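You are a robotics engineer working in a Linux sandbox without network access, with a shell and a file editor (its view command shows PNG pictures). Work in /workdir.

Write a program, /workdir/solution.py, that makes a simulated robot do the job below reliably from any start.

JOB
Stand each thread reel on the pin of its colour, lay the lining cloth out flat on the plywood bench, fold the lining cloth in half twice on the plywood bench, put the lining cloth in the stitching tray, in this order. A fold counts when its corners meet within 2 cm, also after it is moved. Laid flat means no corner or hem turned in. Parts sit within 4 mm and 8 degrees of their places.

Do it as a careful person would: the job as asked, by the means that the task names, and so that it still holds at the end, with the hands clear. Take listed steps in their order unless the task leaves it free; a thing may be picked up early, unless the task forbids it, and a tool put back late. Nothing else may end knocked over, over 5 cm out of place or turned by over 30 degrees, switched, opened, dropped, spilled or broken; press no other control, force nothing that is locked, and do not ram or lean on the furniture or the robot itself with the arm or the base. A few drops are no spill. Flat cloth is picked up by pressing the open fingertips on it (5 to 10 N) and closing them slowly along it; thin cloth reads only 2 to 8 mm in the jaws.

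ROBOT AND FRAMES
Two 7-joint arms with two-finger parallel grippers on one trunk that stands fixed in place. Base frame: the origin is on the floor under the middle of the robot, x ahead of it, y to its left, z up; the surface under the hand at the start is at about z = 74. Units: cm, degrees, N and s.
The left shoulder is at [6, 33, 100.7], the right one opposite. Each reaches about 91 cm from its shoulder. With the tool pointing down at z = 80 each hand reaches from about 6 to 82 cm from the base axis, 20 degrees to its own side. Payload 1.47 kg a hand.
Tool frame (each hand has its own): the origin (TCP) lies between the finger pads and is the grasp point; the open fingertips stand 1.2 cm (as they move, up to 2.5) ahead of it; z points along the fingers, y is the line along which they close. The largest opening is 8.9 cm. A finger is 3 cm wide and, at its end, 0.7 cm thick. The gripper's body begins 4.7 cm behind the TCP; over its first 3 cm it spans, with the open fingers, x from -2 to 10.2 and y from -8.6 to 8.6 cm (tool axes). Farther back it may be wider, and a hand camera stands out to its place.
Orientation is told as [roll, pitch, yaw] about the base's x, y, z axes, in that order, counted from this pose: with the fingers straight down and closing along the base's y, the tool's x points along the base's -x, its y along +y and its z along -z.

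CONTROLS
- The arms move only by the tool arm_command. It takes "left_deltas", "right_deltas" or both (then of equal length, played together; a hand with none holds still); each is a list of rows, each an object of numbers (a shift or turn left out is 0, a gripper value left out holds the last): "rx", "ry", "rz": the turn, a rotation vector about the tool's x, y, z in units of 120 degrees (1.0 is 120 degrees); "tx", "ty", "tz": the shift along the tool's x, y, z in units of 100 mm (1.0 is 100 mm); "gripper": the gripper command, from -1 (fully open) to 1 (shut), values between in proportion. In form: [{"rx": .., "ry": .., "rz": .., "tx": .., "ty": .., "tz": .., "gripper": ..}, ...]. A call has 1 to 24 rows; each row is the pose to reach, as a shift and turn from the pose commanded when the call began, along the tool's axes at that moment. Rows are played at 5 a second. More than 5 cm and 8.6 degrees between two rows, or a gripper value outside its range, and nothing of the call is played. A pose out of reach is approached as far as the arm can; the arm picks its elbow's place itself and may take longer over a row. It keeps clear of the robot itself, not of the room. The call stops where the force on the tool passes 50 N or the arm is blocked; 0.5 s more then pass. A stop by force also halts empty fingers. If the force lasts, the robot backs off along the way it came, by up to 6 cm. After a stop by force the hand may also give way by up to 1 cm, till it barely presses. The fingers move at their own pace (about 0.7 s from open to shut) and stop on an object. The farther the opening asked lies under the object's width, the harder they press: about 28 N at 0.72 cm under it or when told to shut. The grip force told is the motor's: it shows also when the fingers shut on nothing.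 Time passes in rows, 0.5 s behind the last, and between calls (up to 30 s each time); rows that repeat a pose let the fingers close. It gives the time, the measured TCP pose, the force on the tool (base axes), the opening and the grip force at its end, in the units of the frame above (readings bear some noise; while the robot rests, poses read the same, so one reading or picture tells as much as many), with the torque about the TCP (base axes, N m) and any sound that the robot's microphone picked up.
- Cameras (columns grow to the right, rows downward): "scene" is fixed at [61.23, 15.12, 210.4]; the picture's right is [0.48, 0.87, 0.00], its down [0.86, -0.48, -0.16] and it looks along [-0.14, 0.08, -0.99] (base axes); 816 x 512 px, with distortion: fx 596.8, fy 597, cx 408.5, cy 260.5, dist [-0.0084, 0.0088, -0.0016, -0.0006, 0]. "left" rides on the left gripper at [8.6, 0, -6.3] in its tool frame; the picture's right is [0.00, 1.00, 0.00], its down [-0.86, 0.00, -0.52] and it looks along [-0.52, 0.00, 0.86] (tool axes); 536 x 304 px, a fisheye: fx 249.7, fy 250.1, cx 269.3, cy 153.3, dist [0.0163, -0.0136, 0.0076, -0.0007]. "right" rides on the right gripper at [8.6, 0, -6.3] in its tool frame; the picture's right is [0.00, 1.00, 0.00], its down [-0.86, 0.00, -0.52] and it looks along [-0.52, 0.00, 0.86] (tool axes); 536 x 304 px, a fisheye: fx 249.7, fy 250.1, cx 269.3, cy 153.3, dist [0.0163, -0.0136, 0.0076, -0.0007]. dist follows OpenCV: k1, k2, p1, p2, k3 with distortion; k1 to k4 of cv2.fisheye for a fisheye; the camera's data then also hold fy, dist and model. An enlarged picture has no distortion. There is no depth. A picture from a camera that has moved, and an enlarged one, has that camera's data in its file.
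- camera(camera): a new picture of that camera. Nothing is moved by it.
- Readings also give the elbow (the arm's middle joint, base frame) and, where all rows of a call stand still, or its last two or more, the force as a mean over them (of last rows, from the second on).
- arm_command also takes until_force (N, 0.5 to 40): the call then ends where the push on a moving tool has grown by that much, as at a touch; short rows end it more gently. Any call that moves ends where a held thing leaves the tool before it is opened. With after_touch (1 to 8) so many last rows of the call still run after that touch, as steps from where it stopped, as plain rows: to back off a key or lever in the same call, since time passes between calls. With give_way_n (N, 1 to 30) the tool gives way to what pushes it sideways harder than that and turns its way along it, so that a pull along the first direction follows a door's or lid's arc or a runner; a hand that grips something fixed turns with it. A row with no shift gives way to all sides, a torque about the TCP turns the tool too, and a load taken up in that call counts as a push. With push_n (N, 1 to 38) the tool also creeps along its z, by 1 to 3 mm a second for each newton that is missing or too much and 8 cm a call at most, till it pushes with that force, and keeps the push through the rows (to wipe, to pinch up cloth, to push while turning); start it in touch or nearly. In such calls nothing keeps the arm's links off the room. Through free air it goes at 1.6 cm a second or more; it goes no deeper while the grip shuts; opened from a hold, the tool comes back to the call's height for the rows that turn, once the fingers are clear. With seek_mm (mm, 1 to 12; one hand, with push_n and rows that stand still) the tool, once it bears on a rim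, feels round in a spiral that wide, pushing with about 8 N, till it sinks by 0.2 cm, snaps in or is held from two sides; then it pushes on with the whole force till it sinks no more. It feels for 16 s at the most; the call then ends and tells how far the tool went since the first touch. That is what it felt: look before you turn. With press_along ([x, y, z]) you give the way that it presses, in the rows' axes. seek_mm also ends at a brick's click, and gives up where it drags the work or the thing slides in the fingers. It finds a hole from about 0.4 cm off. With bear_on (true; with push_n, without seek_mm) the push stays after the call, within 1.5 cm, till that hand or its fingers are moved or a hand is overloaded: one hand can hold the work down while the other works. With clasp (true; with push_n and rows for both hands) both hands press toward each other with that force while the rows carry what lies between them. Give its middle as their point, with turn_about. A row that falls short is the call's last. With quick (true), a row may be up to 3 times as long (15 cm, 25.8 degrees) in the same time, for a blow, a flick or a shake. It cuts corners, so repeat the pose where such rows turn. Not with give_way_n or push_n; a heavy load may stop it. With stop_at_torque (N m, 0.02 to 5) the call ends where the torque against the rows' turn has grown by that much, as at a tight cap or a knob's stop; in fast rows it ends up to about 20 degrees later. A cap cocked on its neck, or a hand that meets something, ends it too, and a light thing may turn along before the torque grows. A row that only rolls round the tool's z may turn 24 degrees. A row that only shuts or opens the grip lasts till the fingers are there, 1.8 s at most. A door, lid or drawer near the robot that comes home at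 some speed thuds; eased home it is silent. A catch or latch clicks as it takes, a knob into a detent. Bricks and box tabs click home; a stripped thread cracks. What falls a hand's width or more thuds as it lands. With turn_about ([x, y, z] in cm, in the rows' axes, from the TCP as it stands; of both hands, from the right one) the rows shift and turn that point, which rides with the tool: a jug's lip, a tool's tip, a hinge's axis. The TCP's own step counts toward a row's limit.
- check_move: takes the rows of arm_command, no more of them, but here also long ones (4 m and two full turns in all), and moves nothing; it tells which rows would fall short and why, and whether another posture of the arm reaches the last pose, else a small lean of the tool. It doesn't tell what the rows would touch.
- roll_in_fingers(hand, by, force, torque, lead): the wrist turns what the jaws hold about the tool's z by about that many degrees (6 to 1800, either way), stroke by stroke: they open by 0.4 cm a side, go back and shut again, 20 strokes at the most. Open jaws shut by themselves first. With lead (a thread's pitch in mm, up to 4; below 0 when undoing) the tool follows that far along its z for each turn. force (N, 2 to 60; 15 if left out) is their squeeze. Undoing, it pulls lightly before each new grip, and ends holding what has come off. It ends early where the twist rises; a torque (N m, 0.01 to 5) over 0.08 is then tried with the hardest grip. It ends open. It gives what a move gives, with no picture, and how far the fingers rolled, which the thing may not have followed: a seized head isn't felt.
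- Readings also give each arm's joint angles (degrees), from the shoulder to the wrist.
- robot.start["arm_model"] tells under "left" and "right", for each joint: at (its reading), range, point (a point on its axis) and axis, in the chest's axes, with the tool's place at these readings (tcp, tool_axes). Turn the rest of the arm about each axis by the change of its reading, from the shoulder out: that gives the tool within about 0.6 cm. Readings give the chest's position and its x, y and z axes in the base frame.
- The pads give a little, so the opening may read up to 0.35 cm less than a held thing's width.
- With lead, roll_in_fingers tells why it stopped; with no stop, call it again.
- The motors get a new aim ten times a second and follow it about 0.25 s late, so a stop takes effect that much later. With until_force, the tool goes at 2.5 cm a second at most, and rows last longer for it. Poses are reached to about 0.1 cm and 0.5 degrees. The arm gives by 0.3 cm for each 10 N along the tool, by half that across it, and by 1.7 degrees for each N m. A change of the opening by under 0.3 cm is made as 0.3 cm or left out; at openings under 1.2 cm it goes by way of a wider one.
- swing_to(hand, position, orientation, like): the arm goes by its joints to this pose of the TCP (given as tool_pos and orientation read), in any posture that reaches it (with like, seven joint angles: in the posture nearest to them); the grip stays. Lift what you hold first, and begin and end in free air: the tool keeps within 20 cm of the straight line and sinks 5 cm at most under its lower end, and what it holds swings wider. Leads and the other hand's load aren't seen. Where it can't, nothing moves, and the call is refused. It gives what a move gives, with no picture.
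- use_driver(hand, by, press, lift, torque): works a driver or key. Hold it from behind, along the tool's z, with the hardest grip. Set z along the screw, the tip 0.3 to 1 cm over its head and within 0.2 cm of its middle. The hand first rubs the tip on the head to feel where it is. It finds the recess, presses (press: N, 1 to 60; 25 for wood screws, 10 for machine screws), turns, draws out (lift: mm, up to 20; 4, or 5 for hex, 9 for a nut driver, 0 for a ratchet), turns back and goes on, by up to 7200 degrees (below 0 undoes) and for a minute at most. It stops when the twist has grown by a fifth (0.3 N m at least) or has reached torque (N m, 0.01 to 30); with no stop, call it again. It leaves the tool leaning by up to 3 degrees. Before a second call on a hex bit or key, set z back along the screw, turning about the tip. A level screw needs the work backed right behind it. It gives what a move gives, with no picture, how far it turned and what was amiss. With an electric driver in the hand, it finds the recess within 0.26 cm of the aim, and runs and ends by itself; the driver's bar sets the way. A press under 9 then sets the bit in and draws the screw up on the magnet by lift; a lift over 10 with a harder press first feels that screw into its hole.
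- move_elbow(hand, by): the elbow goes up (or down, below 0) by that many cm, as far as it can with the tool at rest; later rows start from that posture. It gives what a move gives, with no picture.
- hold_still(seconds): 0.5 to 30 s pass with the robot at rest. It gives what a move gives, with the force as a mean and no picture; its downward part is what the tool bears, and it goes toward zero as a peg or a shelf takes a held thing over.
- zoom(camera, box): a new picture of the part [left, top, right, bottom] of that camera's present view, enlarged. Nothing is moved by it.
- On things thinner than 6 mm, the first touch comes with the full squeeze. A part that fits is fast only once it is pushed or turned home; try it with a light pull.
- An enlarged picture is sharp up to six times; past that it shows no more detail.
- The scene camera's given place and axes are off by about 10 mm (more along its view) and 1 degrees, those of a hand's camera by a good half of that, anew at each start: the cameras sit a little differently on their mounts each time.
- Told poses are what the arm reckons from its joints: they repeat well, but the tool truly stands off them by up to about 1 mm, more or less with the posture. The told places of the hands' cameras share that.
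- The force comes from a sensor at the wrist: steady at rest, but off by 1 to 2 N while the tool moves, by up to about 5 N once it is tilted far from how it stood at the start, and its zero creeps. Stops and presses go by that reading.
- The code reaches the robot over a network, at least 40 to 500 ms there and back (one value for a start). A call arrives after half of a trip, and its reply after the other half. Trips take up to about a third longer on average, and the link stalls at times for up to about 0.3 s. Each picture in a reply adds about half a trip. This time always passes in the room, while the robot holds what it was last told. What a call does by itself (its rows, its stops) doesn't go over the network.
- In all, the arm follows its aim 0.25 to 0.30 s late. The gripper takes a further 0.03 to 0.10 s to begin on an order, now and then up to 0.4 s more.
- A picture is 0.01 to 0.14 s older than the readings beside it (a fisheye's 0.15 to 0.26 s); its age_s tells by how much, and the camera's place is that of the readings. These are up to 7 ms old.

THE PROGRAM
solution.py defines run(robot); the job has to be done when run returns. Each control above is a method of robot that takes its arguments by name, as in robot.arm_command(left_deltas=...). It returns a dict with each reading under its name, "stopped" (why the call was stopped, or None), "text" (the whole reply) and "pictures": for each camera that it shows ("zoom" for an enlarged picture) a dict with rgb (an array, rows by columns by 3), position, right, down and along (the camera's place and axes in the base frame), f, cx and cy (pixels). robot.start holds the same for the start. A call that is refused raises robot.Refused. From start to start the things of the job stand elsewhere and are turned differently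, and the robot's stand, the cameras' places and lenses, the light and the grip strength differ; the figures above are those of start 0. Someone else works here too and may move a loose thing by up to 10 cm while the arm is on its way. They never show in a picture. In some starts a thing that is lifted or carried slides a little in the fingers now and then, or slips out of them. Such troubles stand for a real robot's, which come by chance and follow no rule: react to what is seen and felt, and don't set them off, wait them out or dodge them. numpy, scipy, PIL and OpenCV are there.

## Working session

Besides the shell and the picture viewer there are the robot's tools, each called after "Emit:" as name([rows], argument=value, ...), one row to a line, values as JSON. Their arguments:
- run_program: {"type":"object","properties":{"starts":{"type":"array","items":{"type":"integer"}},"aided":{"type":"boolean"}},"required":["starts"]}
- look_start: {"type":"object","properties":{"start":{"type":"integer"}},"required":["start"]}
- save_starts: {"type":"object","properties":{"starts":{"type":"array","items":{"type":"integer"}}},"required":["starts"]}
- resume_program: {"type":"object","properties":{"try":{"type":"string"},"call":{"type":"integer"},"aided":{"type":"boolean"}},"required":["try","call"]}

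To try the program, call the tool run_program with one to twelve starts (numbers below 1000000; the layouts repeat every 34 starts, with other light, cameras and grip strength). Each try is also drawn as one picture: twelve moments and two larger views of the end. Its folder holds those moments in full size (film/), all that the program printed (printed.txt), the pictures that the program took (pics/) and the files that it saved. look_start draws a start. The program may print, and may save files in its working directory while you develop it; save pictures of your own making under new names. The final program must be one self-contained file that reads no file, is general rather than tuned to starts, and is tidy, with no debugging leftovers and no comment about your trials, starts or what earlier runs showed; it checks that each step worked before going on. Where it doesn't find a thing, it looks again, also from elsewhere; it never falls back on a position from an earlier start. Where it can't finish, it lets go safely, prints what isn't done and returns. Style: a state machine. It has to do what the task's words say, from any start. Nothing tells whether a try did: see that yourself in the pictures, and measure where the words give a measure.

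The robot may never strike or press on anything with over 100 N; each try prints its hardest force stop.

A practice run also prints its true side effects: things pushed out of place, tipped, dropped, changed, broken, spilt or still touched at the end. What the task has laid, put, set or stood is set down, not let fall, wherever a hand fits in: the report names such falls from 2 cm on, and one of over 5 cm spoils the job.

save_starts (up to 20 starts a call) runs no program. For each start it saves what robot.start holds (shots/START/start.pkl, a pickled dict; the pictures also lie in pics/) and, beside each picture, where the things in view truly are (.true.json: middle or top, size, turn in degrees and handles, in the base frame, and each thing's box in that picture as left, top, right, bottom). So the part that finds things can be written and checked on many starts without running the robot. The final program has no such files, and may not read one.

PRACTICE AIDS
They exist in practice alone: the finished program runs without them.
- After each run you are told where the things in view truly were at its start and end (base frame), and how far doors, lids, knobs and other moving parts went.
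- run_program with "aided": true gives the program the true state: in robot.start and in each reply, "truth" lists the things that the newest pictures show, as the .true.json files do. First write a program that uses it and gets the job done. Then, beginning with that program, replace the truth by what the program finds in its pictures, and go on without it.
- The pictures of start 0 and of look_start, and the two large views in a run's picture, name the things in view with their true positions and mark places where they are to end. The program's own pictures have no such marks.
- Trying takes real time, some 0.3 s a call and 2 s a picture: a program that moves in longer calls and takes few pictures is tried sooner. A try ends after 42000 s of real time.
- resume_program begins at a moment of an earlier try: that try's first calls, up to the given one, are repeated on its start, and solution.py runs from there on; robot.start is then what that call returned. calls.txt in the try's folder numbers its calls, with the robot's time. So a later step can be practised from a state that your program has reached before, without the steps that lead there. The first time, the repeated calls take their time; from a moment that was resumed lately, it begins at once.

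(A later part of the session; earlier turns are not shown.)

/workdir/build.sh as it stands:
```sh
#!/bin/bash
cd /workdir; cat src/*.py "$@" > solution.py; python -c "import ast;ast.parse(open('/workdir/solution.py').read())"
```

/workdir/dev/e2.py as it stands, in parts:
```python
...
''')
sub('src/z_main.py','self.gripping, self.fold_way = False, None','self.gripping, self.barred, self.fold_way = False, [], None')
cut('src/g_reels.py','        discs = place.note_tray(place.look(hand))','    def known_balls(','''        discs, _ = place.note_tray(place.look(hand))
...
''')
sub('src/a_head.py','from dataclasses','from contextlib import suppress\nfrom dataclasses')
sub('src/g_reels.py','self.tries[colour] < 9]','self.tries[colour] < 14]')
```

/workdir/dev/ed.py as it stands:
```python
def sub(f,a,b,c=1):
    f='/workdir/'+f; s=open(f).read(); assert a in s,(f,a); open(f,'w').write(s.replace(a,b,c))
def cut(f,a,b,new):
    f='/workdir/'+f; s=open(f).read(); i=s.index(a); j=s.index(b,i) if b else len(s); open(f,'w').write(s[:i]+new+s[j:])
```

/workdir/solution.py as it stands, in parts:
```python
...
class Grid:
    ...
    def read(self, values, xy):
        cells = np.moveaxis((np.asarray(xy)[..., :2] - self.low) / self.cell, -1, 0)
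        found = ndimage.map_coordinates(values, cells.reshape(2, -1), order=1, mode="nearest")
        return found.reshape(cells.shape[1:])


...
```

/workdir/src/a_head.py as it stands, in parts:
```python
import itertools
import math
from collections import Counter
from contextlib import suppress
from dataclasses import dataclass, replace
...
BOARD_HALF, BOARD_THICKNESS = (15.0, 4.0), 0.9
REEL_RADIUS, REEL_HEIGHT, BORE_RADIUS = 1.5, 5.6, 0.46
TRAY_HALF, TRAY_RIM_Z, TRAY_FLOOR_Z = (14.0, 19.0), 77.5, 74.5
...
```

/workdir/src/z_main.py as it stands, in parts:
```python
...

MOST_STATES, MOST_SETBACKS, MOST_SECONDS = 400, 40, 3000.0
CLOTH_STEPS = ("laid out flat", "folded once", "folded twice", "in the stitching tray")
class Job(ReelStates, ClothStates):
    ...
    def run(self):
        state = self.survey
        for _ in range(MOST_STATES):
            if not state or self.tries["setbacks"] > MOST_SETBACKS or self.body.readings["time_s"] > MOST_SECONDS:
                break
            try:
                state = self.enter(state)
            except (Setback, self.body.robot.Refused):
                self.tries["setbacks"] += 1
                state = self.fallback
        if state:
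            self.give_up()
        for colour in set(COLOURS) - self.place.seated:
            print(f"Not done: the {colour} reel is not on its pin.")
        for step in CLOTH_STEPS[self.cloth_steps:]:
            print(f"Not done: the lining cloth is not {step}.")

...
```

View /workdir/tmp/a.png

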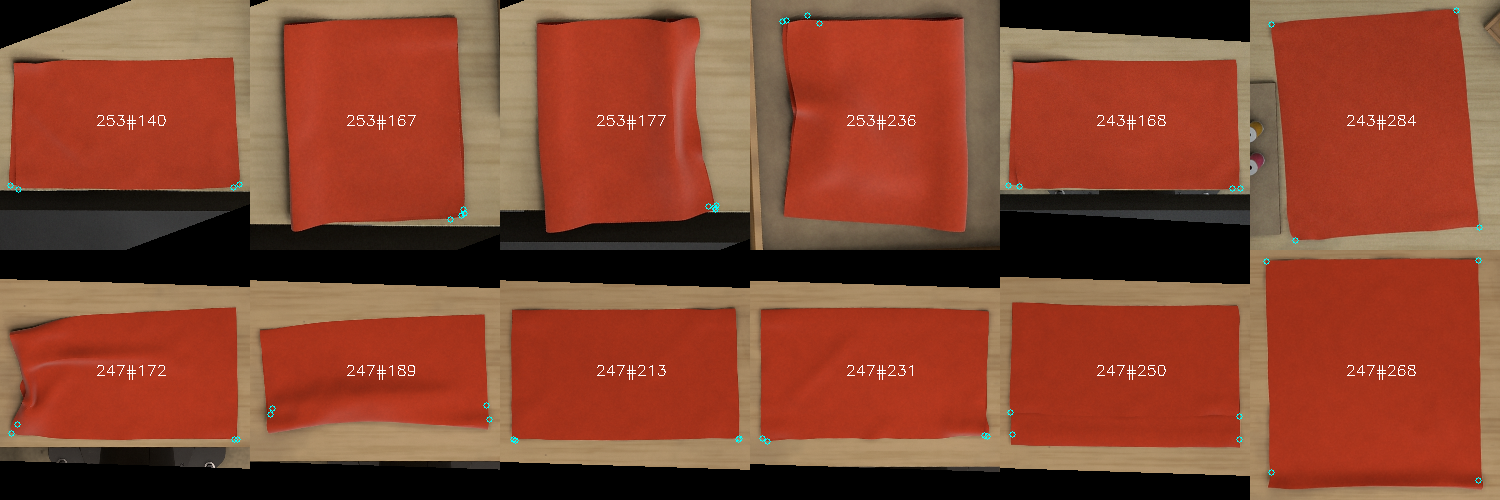

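```bash
cd /workdir; for d in runs/11[0-4]_*; do grep -B5 "PINCH" $d/log.txt | grep -A5 "stopped" | grep -E "stopped|PINCH" | sed -E 's/ spot.*->//; s/; the commanded.*//' | tr '\n' ' ' | sed "s/^/${d#runs/} /; s/$/\n/"; done | cut -c1-420; echo; cat runs/11[0-4]_*/log.txt | grep -c PINCH; sleep 45; cat /tmp/m1.txt /tmp/m2.txt | cut -c1-220
```

```text
110_start7         stopped in row 12 (right hand): the force on the tool passed its limit at 53 N (the readings are from after the stop)   PINCH right w 0.45 
112_start206         stopped in row 5 (left hand): the held thing left the tool   PINCH right w 0.19   PINCH left w 0.0 
114_start243         stopped in row 4 (left hand): the held thing left the tool   PINCH right w 0.2   PINCH left w 0.0 

895
0 | 20 | patrlll(1s) | f1D n7 [33. 37.]/98 free0(3s) | f2 -14 l l7 room1.7 L31 s5 | p[-2.  6.]o8 | D23 l l7 room0.8 y58 (0, 45, 0) L16 s3 r0.9(9s)
1 | 20 | patlrll(3s) | f1D n1 [32.  9.]/90 free2(1s) | f2 14 r l7 room0.9 L31 s5 | p[-3. 12.]o8 | D23 r l0 room0.9 y5 (0, 45, 0) L0 s3 r1.1(3s)
2 | 24 | patlrll(2s) | f1D n1 [37.  2.]/90 free2(1s) | f2 14 r l0 room1.9 L30 s5 | p[-3. 12.]o8 | D30 r l0 room2.2 y-2 (0, 45, 0) L0 s0 r1.6(3s)
3 | 20 | patlrll(2s) | f1D n1 [32.  8.]/90 free2(1s) | f2 14 r l0 room0.6 L15 s5 | p[-3. 12.]o8 | D23 r l0 room0.7 y4 (0, 45, 0) L0 s0 r1.6(4s)
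4 | 24 | patlrll(2s) | f1D n1 [36. 18.]/90 free1(1s) | f2 14 l l7 room2.2 L31 s5 | p[-2.  8.]o8 | D30 r l0 room1.5 y11 (0, 45, 0) L15 s3 r0.8(3s)
5 | 20 | patlrll(2s) | f1D n2 [32.  4.]/90 free2(1s) | f2 14 l l7 room1.2 L31 s5 | p[-3. 12.]o8 | D23 r l7 room0.5 y1 (0, 45, 0) L7 s0 r0.3(6s)
7 | 20 | patrllr(3s) | f1D n1 [32.  6.]/90 free2(1s) | f2 14 r l0 room0.2 L30 s5 | p[-3. 12.]o8 | D23 r l7 room0.5 y3 (0, 45, 0) L7 s3 r1.2(3s)
8 | 24 | patlrll(2s) | f1D n1 [37.  9.]/90 free2(1s) | f2 14 l l0 room1.3 L30 s5 | p[-3. 12.]o8 | D30 r l0 room1.7 y5 (0, 45, 0) L0 s3 r1.1(3s)
9 | 24 | patlrrl(1s) | f1D n1 [37.  0.]/90 free2(1s) | f2 14 l l0 room0.9 L15 s5 | p[-3. 12.]o8 | D30 r l0 room1.8 y-4 (0, 45, 0) L0 s3 r1.3(3s)
10 | 20 | patlrll(2s) | f1D n1 [32.  4.]/90 free2(1s) | f2 14 l l7 room0.7 L17 s5 | p[-3. 12.]o8 | D23 r l7 room0.7 y0 (0, 45, 0) L7 s3 r1.3(3s)
11 | 20 | patlrll(3s) | f1D n1 [32. 11.]/90 free2(1s) | f2 14 l l7 room0.3 L31 s5 | p[-3. 12.]o8 | D23 r l0 room0.7 y8 (0, 45, 0) L0 s3 r1.1(4s)
12 | 24 | patlrrl(1s) | f1D n1 [37. -0.]/90 free2(1s) | f2 14 r l0 room1.8 L30 s5 | p[-3. 12.]o8 | D30 r l0 room1.4 y-4 (0, 30, 20) L20 s0 r0.5(8s)
13 | 24 | patlrll(2s) | f1D n1 [37. 11.]/90 free2(1s) | f2 14 l l0 room0.9 L15 s5 | p[-3. 12.]o8 | D30 r l0 room2.2 y7 (0, 45, 0) L0 s3 r1.2(3s)
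14 | 24 | patllll(2s) | f1D n1 [37.  4.]/90 free2(1s) | f2 14 r l0 room2.1 L30 s5 | p[-3. 12.]o8 | D30 r l0 room2.2 y0 (0, 45, 0) L0 s0 r1.5(3s)
16 | 24 | patlrll(1s) | f1D n1 [37.  9.]/90 free2(1s) | f2 14 l l0 room1.3 L30 s5 | p[-3. 12.]o8 | D30 r l0 room1.6 y5 (0, 45, 0) L0 s0 r1.6(3s)
17 | 24 | patlrll(3s) | f1D n1 [37.  8.]/90 free2(1s) | f2 14 l l0 room1.0 L15 s5 | p[-3. 12.]o8 | D30 r l7 room2.2 y4 (0, 45, 0) L7 s0 r1.5(5s)
18 | 24 | patlrll(2s) | f1D n1 [36.  6.]/90 free1(1s) | f2 14 l l0 room1.3 L30 s5 | p[-2.  8.]o8 | D30 r l0 room2.2 y-2 (0, 30, 20) L20 s3 r1.7(9s)
19 | 24 | patlrll(2s) | f1D n1 [37. 11.]/90 free2(1s) | f2 14 l l0 room1.1 L15 s5 | p[-3. 12.]o8 | D30 r l0 room2.2 y7 (0, 45, 0) L0 s3 r1.2(3s)
20 | 24 | patlrll(2s) | f1D n1 [37. 10.]/90 free2(1s) | f2 14 l l0 room0.1 L30 s5 | p[-3. 12.]o8 | D30 r l0 room2.2 y6 (0, 45, 0) L0 s3 r1.2(3s)
21 | 24 | patlrll(2s) | f1D n1 [37.  9.]/90 free2(1s) | f2 14 l l0 room1.3 L30 s5 | p[-3. 12.]o8 | D30 r l0 room2.2 y5 (0, 45, 0) L0 s3 r1.6(3s)
22 | 24 | patlrrl(2s) | f1D n1 [37.  0.]/90 free2(1s) | f2 14 r l7 room0.9 L31 s5 | p[-3. 12.]o8 | D30 r l0 room1.8 y-4 (0, 45, 0) L0 s3 r1.3(3s)
23 | 20 | patlrrl(2s) | f1D n4 [34.  4.]/90 free0(2s) | f2 -14 r l0 room1.7 L0 s5 | p[ -4. -15.]o0 | D23 r l0 room0.9 y5 (0, 45, 0) L15 s3 r0.7(4s)
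24 | 24 | patlrrl(1s) | f1D n1 [37.  1.]/90 free2(1s) | f2 14 r l0 room1.9 L30 s5 | p[-3. 12.]o8 | D30 r l0 room2.2 y-2 (0, 45, 0) L15 s3 r0.7(3s)
26 | 24 | patlrll(2s) | f1D n1 [37. 11.]/90 free2(1s) | f2 14 l l0 room1.1 L30 s5 | p[-3. 12.]o8 | D30 r l0 room2.2 y7 (0, 45, 0) L0 s3 r1.7(3s)
27 | 24 | patrrll(2s) | f1D n1 [37. 11.]/90 free2(1s) | f2 14 l l0 room1.1 L0 s5 | p[-3. 12.]o8 | D30 r l7 room1.7 y7 (0, 45, 0) L17 s3 r0.9(3s)
28 | 20 | patlrll(2s) | f1D n1 [32. 15.]/90 free2(1s) | f2 14 l l16 room1.4 L34 s5 | p[-3. 10.]o8 | D23 r l7 room0.8 y9 (0, 45, 0) L7 s3 r0.7(5s)
29 | 20 | patlrrl(2s) | f1D n1 [32.  3.]/90 free2(1s) | f2 14 r l7 room1.1 L31 s5 | p[-3. 12.]o8 | D23 r l7 room1.0 y-1 (0, 45, 0) L7 s0 r1.4(3s)
30 | 20 | patlrll(2s) | f1D n1 [32. 19.]/90 free2(1s) | f2 14 l l7 room0.5 L31 s5 | p[-3.  6.]o8 | D23 r l7 room0.8 y9 (0, 45, 0) L7 s0 r1.8(7s)
31 | 24 | patlrrl(2s) | f1D n1 [37.  0.]/90 free2(1s) | f2 14 r l7 room1.1 L31 s5 | p[-3. 12.]o8 | D30 r l0 room1.8 y-4 (0, 45, 0) L0 s3 r1.3(3s)
32 | 24 | patrlll(1s) | f1D n1 [36. 28.]/90 free1(1s) | f2 14 l l0 room1.2 L0 s5 | p[-2.  6.]o0 | D30 l l28 room0.0 y18 (0, 45, 0) L28 s3 r1.1(10s)
33 | 24 | patlrll(2s) | f1D n1 [37. 15.]/90 free2(1s) | f2 14 l l0 room1.0 L30 s5 | p[-3. 12.]o8 | D30 r l0 room0.8 y11 (0, 45, 0) L0 s3 r1.3(3s)grep: runs/111_start33/log.txt: No such file or directory
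```

```bash
cd /workdir/dev; cat > e118.py <<'EOF'
from ed import *
sub('src/a_head.py','import math\n','import math\nimport time\n')
sub('src/a_head.py','import itertools\n','''"""Stands the thread reels on their pins, lays the lining cloth out flat, folds it twice and puts it in the stitching tray."""

import itertools
''')
f='src/z_main.py'
sub(f,"MOST_STATES, MOST_SETBACKS, MOST_SECONDS = 400, 40, 3000.0","MOST_STATES, MOST_SETBACKS, MOST_REAL_SECONDS = 400, 40, 5700.0")
sub(f,'''        state = self.survey
        for _ in''','''        state, deadline = self.survey, time.time() + MOST_REAL_SECONDS
        for _ in''')
sub(f,'self.body.readings["time_s"] > MOST_SECONDS','time.time() > deadline')
EOF
PYTHONPATH=. python e118.py; cd ..; ./build.sh; python - <<'EOF'
import ast,re,builtins
s=open('/workdir/solution.py').read(); t=ast.parse(s)
defs=set()
for n in ast.walk(t):
    if isinstance(n,(ast.FunctionDef,ast.ClassDef)): defs.add(n.name)
for n in t.body:
    if isinstance(n,ast.Assign): defs|={x.id for tg in n.targets for x in ast.walk(tg) if isinstance(x,ast.Name)}
    if isinstance(n,(ast.Import,ast.ImportFrom)): defs|={a.asname or a.name for a in n.names}
used={n.id for n in ast.walk(t) if isinstance(n,ast.Name) and isinstance(n.ctx,ast.Load)}|{n.attr for n in ast.walk(t) if isinstance(n,ast.Attribute)}
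print('unused',defs-used)
stored={n.id for n in ast.walk(t) if isinstance(n,ast.Name) and not isinstance(n.ctx,ast.Load)}|{a.arg for a in ast.walk(t) if isinstance(a,ast.arg)}
print('undefined',{n.id for n in ast.walk(t) if isinstance(n,ast.Name)}-defs-stored-set(dir(builtins)))
print('time shadowed','time' in stored)
for f in ast.walk(t):
    if isinstance(f,ast.FunctionDef):
        st={n.id for n in ast.walk(f) if isinstance(n,ast.Name) and isinstance(n.ctx,ast.Store)}; ld={n.id for n in ast.walk(f) if isinstance(n,ast.Name) and isinstance(n.ctx,ast.Load)}
        if st-ld-{'_'}: print(f.name,st-ld)
EOF
grep -nE "truth|open\(|print\(|trial|start [0-9]" solution.py; grep -n "  # " solution.py | cut -c1-200; python -c "import solution"
```

```text
unused {'BORE_RADIUS', '__init__'}
undefined {'refusal'}
time shadowed False
2679:            print(f"Not done: the {colour} reel is not on its pin.")
2681:            print(f"Not done: the lining cloth is not {step}.")
25:STAND_FRONT = 15.5  # of the robot's own stand, which is as high as the bench
93:UPPER_ARM = 10  # so many of them reach to just past the elbow
416:    # Planning.
492:    # Moving.
608:        self.error = np.zeros(7)  # shift in cm, turn in degrees, focal length in per cent
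750:SHADE = np.array([-0.37, 0.05, -0.09])  # how the tone of an upright face differs from that of a level one
1374:LYING_GRIP = (1.7, 0.8)  # how far the TCP stands off a lying reel's axis, and in from its end
1755:CORNER_SWEEP, END_SWEEP = 4.0, 4.8  # how much cloth a finger sweeps up from a hem
1757:OVERHANGS = (0.8, 1.25, 1.75), (0.65, 1.0, 1.35)  # the least, best and most for the scoop, over a wide and a narrow gap
1758:SKIM = 0.65  # a height just over that of four layers
1759:ARM_GIVE = 0.04  # cm for each newton
1760:TOUCH = 15.0  # N, ends a move that meets something unforeseen
1761:FOUR_LAYERS = (0.295, 0.8)  # the opening of fingers that hold four layers by their faces
1762:SHARP = 1.05  # how blunt a corner may look that is not turned in
1768:CORNER_PATS = ((3.6, 3.6), (1.3, 4.2), (4.2, 1.3), (2.4, 2.4), (1.3, 1.3), (0.25, 0.25))  # from its two hems
1769:END_PATS = list(itertools.product((0.0, 0.3, 0.6, 0.9), (4.0, 2.7, 1.4, 0.3)))  # shares of half the end, and cm inward
1773:CARRIES = (30.0, TILTED), (30.0, UPRIGHT), (23.0, TILTED + UPRIGHT), (30.0, FLIPPED), (23.0, FLIPPED)  # ranked, each with the scoop's cant
2003:    # Taking hold of it and letting go.
2121:    # Laying it out.
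2354:    # Folding it.
2478:    # Putting it away.
```

```bash
cd /workdir; cat src/g_reels.py
```

```text
# ---------------------------------------------------------------- states: the reels

REEL_OPENING, RELEASE_OPENING = 4.8, 3.8
GRIP_TILTS = (0, 15, 30, 42, -15, 54)
SETTING_TILTS = (55, 62, 68, -45, -38)
SHIFTING_GRIPS = ((REEL_HEIGHT, 7.4), (2 * REEL_RADIUS, 4.8), (REEL_HEIGHT, 6.3), (2 * REEL_RADIUS, 3.6))
LYING_GRIP = (1.7, 0.8)  # how far the TCP stands off a lying reel's axis, and in from its end


class ReelStates:
    """The states that find the reels and the pins, and bring them together."""

    def survey(self):
        """Looks at pins and reels from several sides; that also tells how the cameras are mounted."""
        place = self.place
        views = list(place.first_views)
        for view in views:
            place.tray = find_tray(view, *place.bounds) or place.tray
        for spot in ((45, 30), (25, 25), (60, 35), (40, 12), (40, 60)):
            if place.tray is None:
                view = place.look_at("right", at(place.corner + spot, BENCH_Z), tilt=40, distance=34)
                place.tray = find_tray(view, *place.bounds)
        if place.tray is None:
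            raise Setback("the stitching tray is not to be seen")
        for turn, tilt, distance in ((60, 12, 24), (0, 40, 32), (0, 12, 21), (-60, 12, 24)):
            views.append(place.look_at("right", at(place.pin("white"), DISC_Z), turn, tilt, distance))
            place.tray = find_tray(views[-1], *place.bounds) or place.tray
        place.park("right")
        tops = [top for view in place.first_views for top, _ in place.loose_tops(view)]
        middle = np.median(tops + [at(place.corner + [25.0, 95.0], 80.0)], 0)
        for turn, tilt, distance in ((-80, 12, 26), (0, 25, 36), (0, 0, 20), (60, 12, 24)):
            views.append(place.look_at("left", middle, turn, tilt, distance))
        place.park("left")
        views.append(place.look("scene"))
        place.calibrate(views)
        place.note_heap(views[-1])
        self.fallback = self.recover_reel
        return self.choose_reel

    def choose_reel(self):
        """Takes the reels in the order of their pins, from the farther end of the row."""
        place = self.place
        shoulder = self.body.arm["right"].shoulder[:2]
        order = max(COLOURS, COLOURS[::-1], key=lambda row: length(place.pin(row[0]) - shoulder))
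        waiting = [colour for colour in order if colour not in place.seated and self.tries[colour] < 14]
        if not waiting:
            return self.check_reels
        self.colour = min(waiting, key=lambda colour: self.tries[colour] // 5)
        self.tries[self.colour] += 1
        return self.plan_reel if self.colour in place.standing else self.find_reel

    def reel_blocks(self):
        """What the hand keeps off around the present reel. After several tries it may brush the cloth."""
        place = self.place
        return [b for b in place.blocks(but=self.colour) if self.tries[self.colour] < 3 or b not in place.heap]

    def free_route(self, hand, options, opening):
        """The best route beside the parked other arm, or None. Grips that were stopped are not tried again."""
        options = [option for option in options if not any(map(option[1][-1].is_near, self.barred))]
        return self.body.clear_route(hand, options, opening, self.reel_blocks(),
                                     other=self.place.parking(OTHER[hand]).postures)

    def reel_route(self, hand, top, tilt, opening, stand_off=0.0):
        """A route down to the grip on a reel that has its top at a point."""
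        outward = self.body.arm[hand].outward(top)
        options = []
        for turn in range(-150, 151, 15):
            grip = Pose.tilted(top, outward + turn, tilt)
            above = grip.at_height(TRAVEL_Z).shifted(-stand_off * way(grip.heading))
            options.append((abs(turn) * (0.1 + max(tilt, 0) / 100), [above, grip.raised(7.5), grip]))
        return self.free_route(hand, options, opening)

    def pin_route(self, hand, tilt):
        return self.reel_route(hand, self.place.seat(self.colour), tilt, RELEASE_OPENING, max(0.0, 1.0 + tilt / 10))

    def bare_spots(self):
        """Where the top of a reel may be on bare bench between the arms, the handiest places first."""
        place = self.place
        spots = Grid(place.corner + 7.0, place.bounds[1] - 10.0, 3.0).points(BENCH_Z + 0.5).reshape(-1, 3)
        blocks = place.blocks(but=self.colour) + [block(place.tray.centre, TRAY_HALF, yaw=place.tray.yaw)]
        if place.board:
            blocks.append(block(place.board.centre, BOARD_HALF, yaw=place.board.yaw))
        free = gaps(spots, blocks)
        reach = np.max([length(spots[:, :2] - arm.shoulder[:2]) for arm in self.body.arm.values()], 0)
        edge = spots[:, 0] - place.corner[0]
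        cost = np.maximum(reach - 62, 0) + 3 * np.maximum(9 - free, 0) + np.maximum(18 - edge, 0) + reach / 50
        return [at(spots[k], BENCH_Z + REEL_HEIGHT) for k in np.argsort(cost) if free[k] > 4.0][:90:5]

    def plan_reel(self):
        """Chooses hand, grip and goal: the pin if that hand reaches it, else a spot for the next grip."""
        top = self.place.standing[self.colour]
        grips = [(hand, tilt) for tilt in GRIP_TILTS for hand in HANDS]
        pinning = [grip for grip in grips if self.pin_route(*grip)]
        taking = [(hand, tilt) for hand, tilt in grips if self.reel_route(hand, top, tilt, REEL_OPENING)]
        for hand, tilt in taking:
            if (hand, tilt) in pinning:
                self.hand, self.tilt, self.spot = hand, tilt, None
                return self.take_reel
        for spot in self.bare_spots():
            if any(self.reel_route(hand, spot, tilt, REEL_OPENING) for hand, tilt in pinning):
                for hand, tilt in taking:
                    if self.reel_route(hand, spot, tilt, RELEASE_OPENING):
                        self.hand, self.tilt, self.spot = hand, tilt, spot
                        return self.take_reel
        if self.tries[self.colour] < 3:
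            return self.choose_reel
        raise Setback(f"no hand can bring the {self.colour} reel on")

    def holds_reel(self):
        return self.gripping and 2.0 < self.body.opening(self.hand) < 6.2

    def grip_and_lift(self, grip, above):
        body, hand = self.body, self.hand
        self.barred.append(grip)
        body.move({hand: grip, "wait": 0.2}, until_force=8)
        self.barred.pop()
        self.gripping = True
        self.place.standing.pop(self.colour, None)
        self.last_seen = grip.pos
        body.move({"open": {hand: 0.0}, hand: grip, "wait": 0.4}, {hand: grip.raised(1.0)}, {hand: above})
        if not self.holds_reel():
            raise Setback(f"the {self.colour} reel is not in the fingers")

    def let_go(self, opening=RELEASE_OPENING):
        hand, here = self.hand, self.body.pose(self.hand)
        self.gripping, self.last_seen = False, here.pos
        self.body.move({"open": {hand: opening}, "wait": 0.2}, {hand: here.raised(3.0), "speed": 8.0},
                       {hand: here.at_height(TRAVEL_Z)})

    def take_reel(self):
        body, place, hand = self.body, self.place, self.hand
        self.last_seen = place.standing[self.colour]
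        route = self.reel_route(hand, self.last_seen, self.tilt, REEL_OPENING)
        place.park(OTHER[hand])
        place.go(route)
        above, _, planned = route.keys
        body.move({hand: planned.raised(4.5), "open": {hand: REEL_OPENING}})
        if self.colour not in place.note_reels(place.look(hand)):
            raise Setback(f"the {self.colour} reel is no longer where it stood")
        grip = planned.to(place.standing[self.colour])
        postures, _ = body.arm[hand].follow(body.joints(hand)[None], [[grip.raised(2.0), grip]])
        if (length(grip.pos - planned.pos) > 0.8
                or body.room(hand, postures, REEL_OPENING, place.blocks(but=self.colour)).min() < min(route.room, 0) - 2):
            body.move({hand: above})
            return self.choose_reel
        self.grip_and_lift(grip, above)
        return self.pin_reel if self.spot is None else self.set_reel_down

    def set_reel_down(self):
        """Stands the held reel on the bench, to be gripped anew."""
        body, place, hand = self.body, self.place, self.hand
        spots = self.bare_spots() if self.spot is None else [self.spot]
        route = next(filter(None, (self.reel_route(hand, spot, self.tilt, REEL_OPENING) for spot in spots)), None)
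        if route is None:
            raise Setback(f"there is nowhere to set the {self.colour} reel down")
        place.go(route)
        down = route.keys[-1]
        body.move({hand: down.raised(2.5)}, speed=15.0)
        body.attempt({hand: down.raised(-0.8)}, speed=2.0, until_force=3)
        self.let_go(REEL_OPENING)
        place.standing[self.colour] = at(down.pos, BENCH_Z + REEL_HEIGHT)
        return self.choose_reel if self.colour in place.note_reels(place.look(hand)) else self.find_reel

    def pin_reel(self):
        body, place, hand = self.body, self.place, self.hand
        route = self.pin_route(hand, self.tilt)
        if route is None:
            raise Setback(f"no clear way to the {self.colour} pin")
        place.go(route)
        discs, _ = place.note_tray(place.look(hand))
        if not self.holds_reel():
            raise Setback(f"the {self.colour} reel has left the fingers")
        if self.colour not in discs:
            return self.find_pins
        seated = route.keys[-1].to(at(discs[self.colour], SEATED_TOP_Z))
        if length(seated.pos - route.keys[-1].pos) > 2.0:
            return self.pin_reel
        lowest = SEATED_TOP_Z - 0.7
        body.move({hand: seated.raised(7.5)}, {hand: seated.raised(5.8), "speed": 8.0})
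        body.attempt({hand: seated.raised(5.0)}, {hand: seated.at_height(lowest)}, speed=2.0, until_force=3)
        if self.holds_reel() and body.pose(hand).pos[2] > lowest + 3.0:
            body.attempt({hand: body.pose(hand), "wait": 0.4}, push_n=5, seek_mm=5,
                         press_along=(-UP @ seated.axes).tolist())
            body.attempt({hand: body.pose(hand).at_height(lowest)}, speed=2.0, until_force=3)
        if not self.holds_reel() or body.pose(hand).pos[2] > lowest + 3.0:
            raise Setback(f"the {self.colour} reel has not gone on its pin")
        place.fit_tray({self.colour: body.pose(hand).pos})
        self.let_go()
        if self.colour not in place.note_tray(place.look(hand))[1]:
            return self.find_reel
        place.seated.add(self.colour)
        return self.choose_reel

    def find_pins(self):
        """Looks for the pins from farther off, when they aren't where they were."""
        place = self.place
        self.tries["pins"] += 1
        view = place.look_at(self.hand, at(place.pin("white"), DISC_Z), 30 * (-1) ** self.tries["pins"], 12, 32)
        if not any(place.note_tray(view)):
            place.note_tray(place.look("scene"))
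        if self.tries["pins"] % 3 == 0:
            raise Setback(f"the {self.colour} pin is not to be seen")
        return self.pin_reel

    def seen_seated(self, colours):
        """Those of some reels that show upright on their pins, from up to three sides."""
        place, seen = self.place, set()
        place.park("left")
        for turn, tilt in ((0, 0), (50, 0), (-30, 55)):
            if set(colours) - seen:
                middle = np.mean([place.seat(colour) for colour in colours], 0)
                seen.update(place.note_tray(place.look_at("right", middle, turn, tilt, 24))[1])
        return seen & set(colours)

    def known_balls(self):
        """Balls over what may be taken for the sought reel: the other reels and its own pin's disc."""
        tops = self.place.reel_tops(but=self.colour)
        return ([(top - down * UP, 1.9) for top in tops for down in (0.0, 2.0, 4.0, 5.4)]
                + [(at(self.place.pin(self.colour), DISC_Z), DISC_RADIUS + 0.1)])

    def views_of(self, target, *sides):
        """Yields the nearer hand's views of a target, from those sides that it can get to."""
        place = self.place
        hand = place.nearer_hand(target)
        place.park(OTHER[hand])
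        for side in sides:
            with suppress(NoWay):
                yield place.look_at(hand, target, *side)

    def search_views(self):
        """Yields views in which the sought reel may show: near where it was, then all over the bench."""
        place = self.place
        near = np.clip(self.last_seen[:2], place.bounds[0] + 10.0, place.bounds[1] - 10.0)
        yield from self.views_of(at(near, BENCH_Z + 2.0), (0, 20, 32))
        for hand in HANDS:
            place.park(hand)
        view = place.look("scene")
        place.note_heap(view)
        yield view
        for spot in itertools.product((20, 52), (25, 60, 95)):
            yield from self.views_of(at(place.corner + spot, BENCH_Z + 2.0), (0, 20, 32))

    def find_reel(self):
        """Looks for a reel that was moved or has slipped."""
        place = self.place
        place.standing.pop(self.colour, None)
        if length(self.last_seen[:2] - place.pin(self.colour)) < 3.0 and self.seen_seated([self.colour]):
            place.seated.add(self.colour)
            return self.choose_reel
        tried = []
        for view in self.search_views():
            tops = [top for top, _ in place.loose_tops(view)
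                    if all(length(view.slid(top, known[2]) - known) > 2.0 for known in place.reel_tops(self.colour))]
            for lead in tops + find_blobs(view, self.colour, place.bounds, self.known_balls())[:2]:
                if len(tried) < 8 and all(length(lead[:2] - old[:2]) > 3.0 for old in tried):
                    tried.append(lead)
                    state = self.follow_lead(lead)
                    if state:
                        self.last_seen = lead
                        return state
        self.tries[self.colour] += 4
        return self.choose_reel

    def follow_lead(self, lead):
        """Looks closely at a place. Returns the state for a reel that stands or lies there, or None."""
        place, views = self.place, []
        for view in self.views_of(at(lead, BENCH_Z + 3.0), (0, 0, 22), (-70, 5, 22), (70, 5, 22), (0, 55, 22)):
            if self.colour in place.note_reels(view):
                return self.choose_reel
            blobs = find_blobs(view, self.colour, place.bounds, self.known_balls())
            near = [spot for spot in blobs + [top for top, _ in place.loose_tops(view, 26.0)]
                    if length((spot - lead)[:2]) < 5.0]
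            if not near and not views:
                return None
            views.append(view)
        if len(views) < 2:
            return None
        middle, axis, agreement = fit_reel(views, self.colour, at(lead, place.ground(lead) + 1.4), place.bounds,
                                           self.known_balls())
        self.lying = middle, axis
        return self.right_reel if agreement > 0.35 and abs(axis[2]) < 0.6 else None

    def right_reel(self):
        """Takes a lying reel slantwise near one end, so that a turn of the hand stands it up."""
        middle, axis = self.lying
        off, inward = LYING_GRIP
        for opening, tilt, hand in itertools.product((5.6, 4.4), SETTING_TILTS, HANDS):
            options = []
            for up in (axis, -axis):
                down = unit(up[2] * up - UP)
                out, (c, s) = np.sign(tilt) * down, way(tilt)
                x, z = c * out + s * up, s * out - c * up
                pos = middle + (REEL_HEIGHT / 2 - inward) * up - off * down
                grip = self.body.arm[hand].unwound(Pose.from_axes(pos, np.column_stack([x, np.cross(z, x), z])))
                options.append((0.0, [grip.at_height(TRAVEL_Z), grip]))
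            route = self.free_route(hand, options, opening)
            spots = (spot - inward * UP for spot in (self.bare_spots() if route else []))
            spot = next((spot for spot in spots if self.reel_route(hand, spot, tilt, REEL_OPENING)), None)
            if spot is not None:
                self.hand, self.tilt, self.spot = hand, tilt, spot
                self.reach_lying_reel(route, opening)
                return self.set_reel_down
        return self.shift_reel

    def reach_lying_reel(self, route, opening):
        above, grip = route.keys
        self.place.park(OTHER[route.hand])
        self.place.go(route)
        self.body.move({route.hand: grip.raised(3.8), "open": {route.hand: opening}}, speed=15.0)
        self.grip_and_lift(grip, above)

    def shifting_route(self, hand, size, opening):
        """A route down to a grip on the lying reel: by its ends or its sides, as the size says."""
        middle, axis = self.lying
        by_ends = size > 2 * REEL_RADIUS
        options = []
        for turn, tilt, ahead, aside, rise in itertools.product(
                (0, 180), GRIP_TILTS + (-30,), (0.0, 0.9, -0.9, 1.8, -1.8), (0.0, 0.35, -0.35),
                (-0.9, -0.3, 0.3) if by_ends else (-0.9, -0.3)):
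            heading = bearing(axis) + 90 * by_ends + turn
            point = middle + at((ahead + 0.9 * way(tilt)[1]) * way(heading), rise)
            grip = self.body.arm[hand].unwound(Pose.tilted(point, heading, tilt).touching(point, size))
            beside = grip.shifted(aside * (opening - size) * way(heading + 90))
            options.append((abs(tilt) / 5 + 4 * abs(ahead) + 20 * abs(aside) + 10 * rise,
                            [beside.at_height(TRAVEL_Z), beside], grip))
        poses = [option[1][-1] for option in options]
        balls, radii = hand_balls(np.array([p.pos for p in poses]), np.array([p.axes for p in poses]), opening)
        clear = (gaps(balls, self.reel_blocks()) > radii).all(1) & self.body.arm[hand].solve(poses)[1]
        return self.free_route(hand, list(itertools.compress(options, clear)), opening)

    def laying_route(self, hand, grip, opening):
        """A route that lays the reel, held with a grip, on bare bench and in line with the arm."""
        middle, axis = self.lying
        for spot in self.bare_spots():
            arm, options = self.body.arm[hand], []
            for turn in (0, 180, 20, 160, -20, 200, 40, 140, -40, 220):
                by = arm.outward(spot) + turn - bearing(axis)
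                down = arm.unwound(grip.turned(by, middle).shifted(at(spot, BENCH_Z + 1.4) - middle))
                options.append((len(options), [down.at_height(TRAVEL_Z), down]))
            route = self.free_route(hand, options, opening)
            if route:
                return route
        return None

    def shift_reel(self):
        """Takes a reel that lies in a tight place as best it can and lays it where there is room."""
        for (size, opening), hand in itertools.product(SHIFTING_GRIPS, HANDS):
            route = self.shifting_route(hand, size, opening)
            laying = route and self.laying_route(hand, route.note, opening)
            if laying:
                self.hand, self.tilt = hand, None
                self.reach_lying_reel(route, opening)
                self.place.go(laying)
                self.body.move({hand: laying.keys[-1].raised(2.5)}, speed=15.0)
                self.body.attempt({hand: laying.keys[-1].raised(-1.0)}, speed=2.0, until_force=3)
                self.let_go(opening)
                return self.choose_reel
        self.tries[self.colour] += 1
        raise Setback(f"no hand can take the lying {self.colour} reel")

    def recover_reel(self):
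        """After a setback: hands up, a held reel back on the bench, and another look."""
        body, place = self.body, self.place
        if self.gripping and not (self.holds_reel() and self.tilt is not None):
            self.gripping, self.last_seen = False, body.pose(self.hand).pos
            body.attempt({"open": {self.hand: MAX_OPENING}, "wait": 2.0})
        for hand in HANDS:
            body.withdraw(hand, TRAVEL_Z, place.blocks())
        if self.gripping:
            self.spot = None
            return self.set_reel_down
        place.standing.pop(self.colour, None)
        return self.choose_reel

    def check_reels(self):
        """Makes sure that all reels stand on their pins, and where that leaves the tray."""
        place = self.place
        missing = place.seated - self.seen_seated(place.seated)
        place.seated -= missing
        for colour in missing:
            self.last_seen = place.seat(colour)
        return self.choose_reel if missing else self.begin_cloth
```

```bash
cd /workdir; sed -i 's/REEL_RADIUS, REEL_HEIGHT, BORE_RADIUS = 1.5, 5.6, 0.46/REEL_RADIUS, REEL_HEIGHT = 1.5, 5.6/' src/a_head.py; sed -i 's/400, 40, 5700.0/400, 40, 6000.0/' src/z_main.py; ./build.sh; python -c "import solution"; rm -rf old/src_115; cp -r src old/src_115; grep -c BORE_RADIUS solution.py; tail -45 solution.py | head -20
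```

```text
0
        self.place = Workplace(self.body)
        self.fallback = self.survey
        self.tries = Counter()
        self.colour = self.hand = self.tilt = self.spot = self.lying = None
        self.last_seen = at(self.place.corner + [25.0, 95.0], BENCH_Z)
        self.gripping, self.barred = False, []
        self.cloth = self.touch_up = self.toward_fold = self.ridge = self.packet = self.routes = None
        self.holding = {}
        self.folds = self.cloth_steps = self.lifted_area = 0
        self.trailed = way(0.0)

    def run(self):
        state, deadline = self.survey, time.time() + MOST_REAL_SECONDS
        for _ in range(MOST_STATES):
            if not state or self.tries["setbacks"] > MOST_SETBACKS or time.time() > deadline:
                break
            try:
                state = self.enter(state)
            except (Setback, self.body.robot.Refused):
                self.tries["setbacks"] += 1
```

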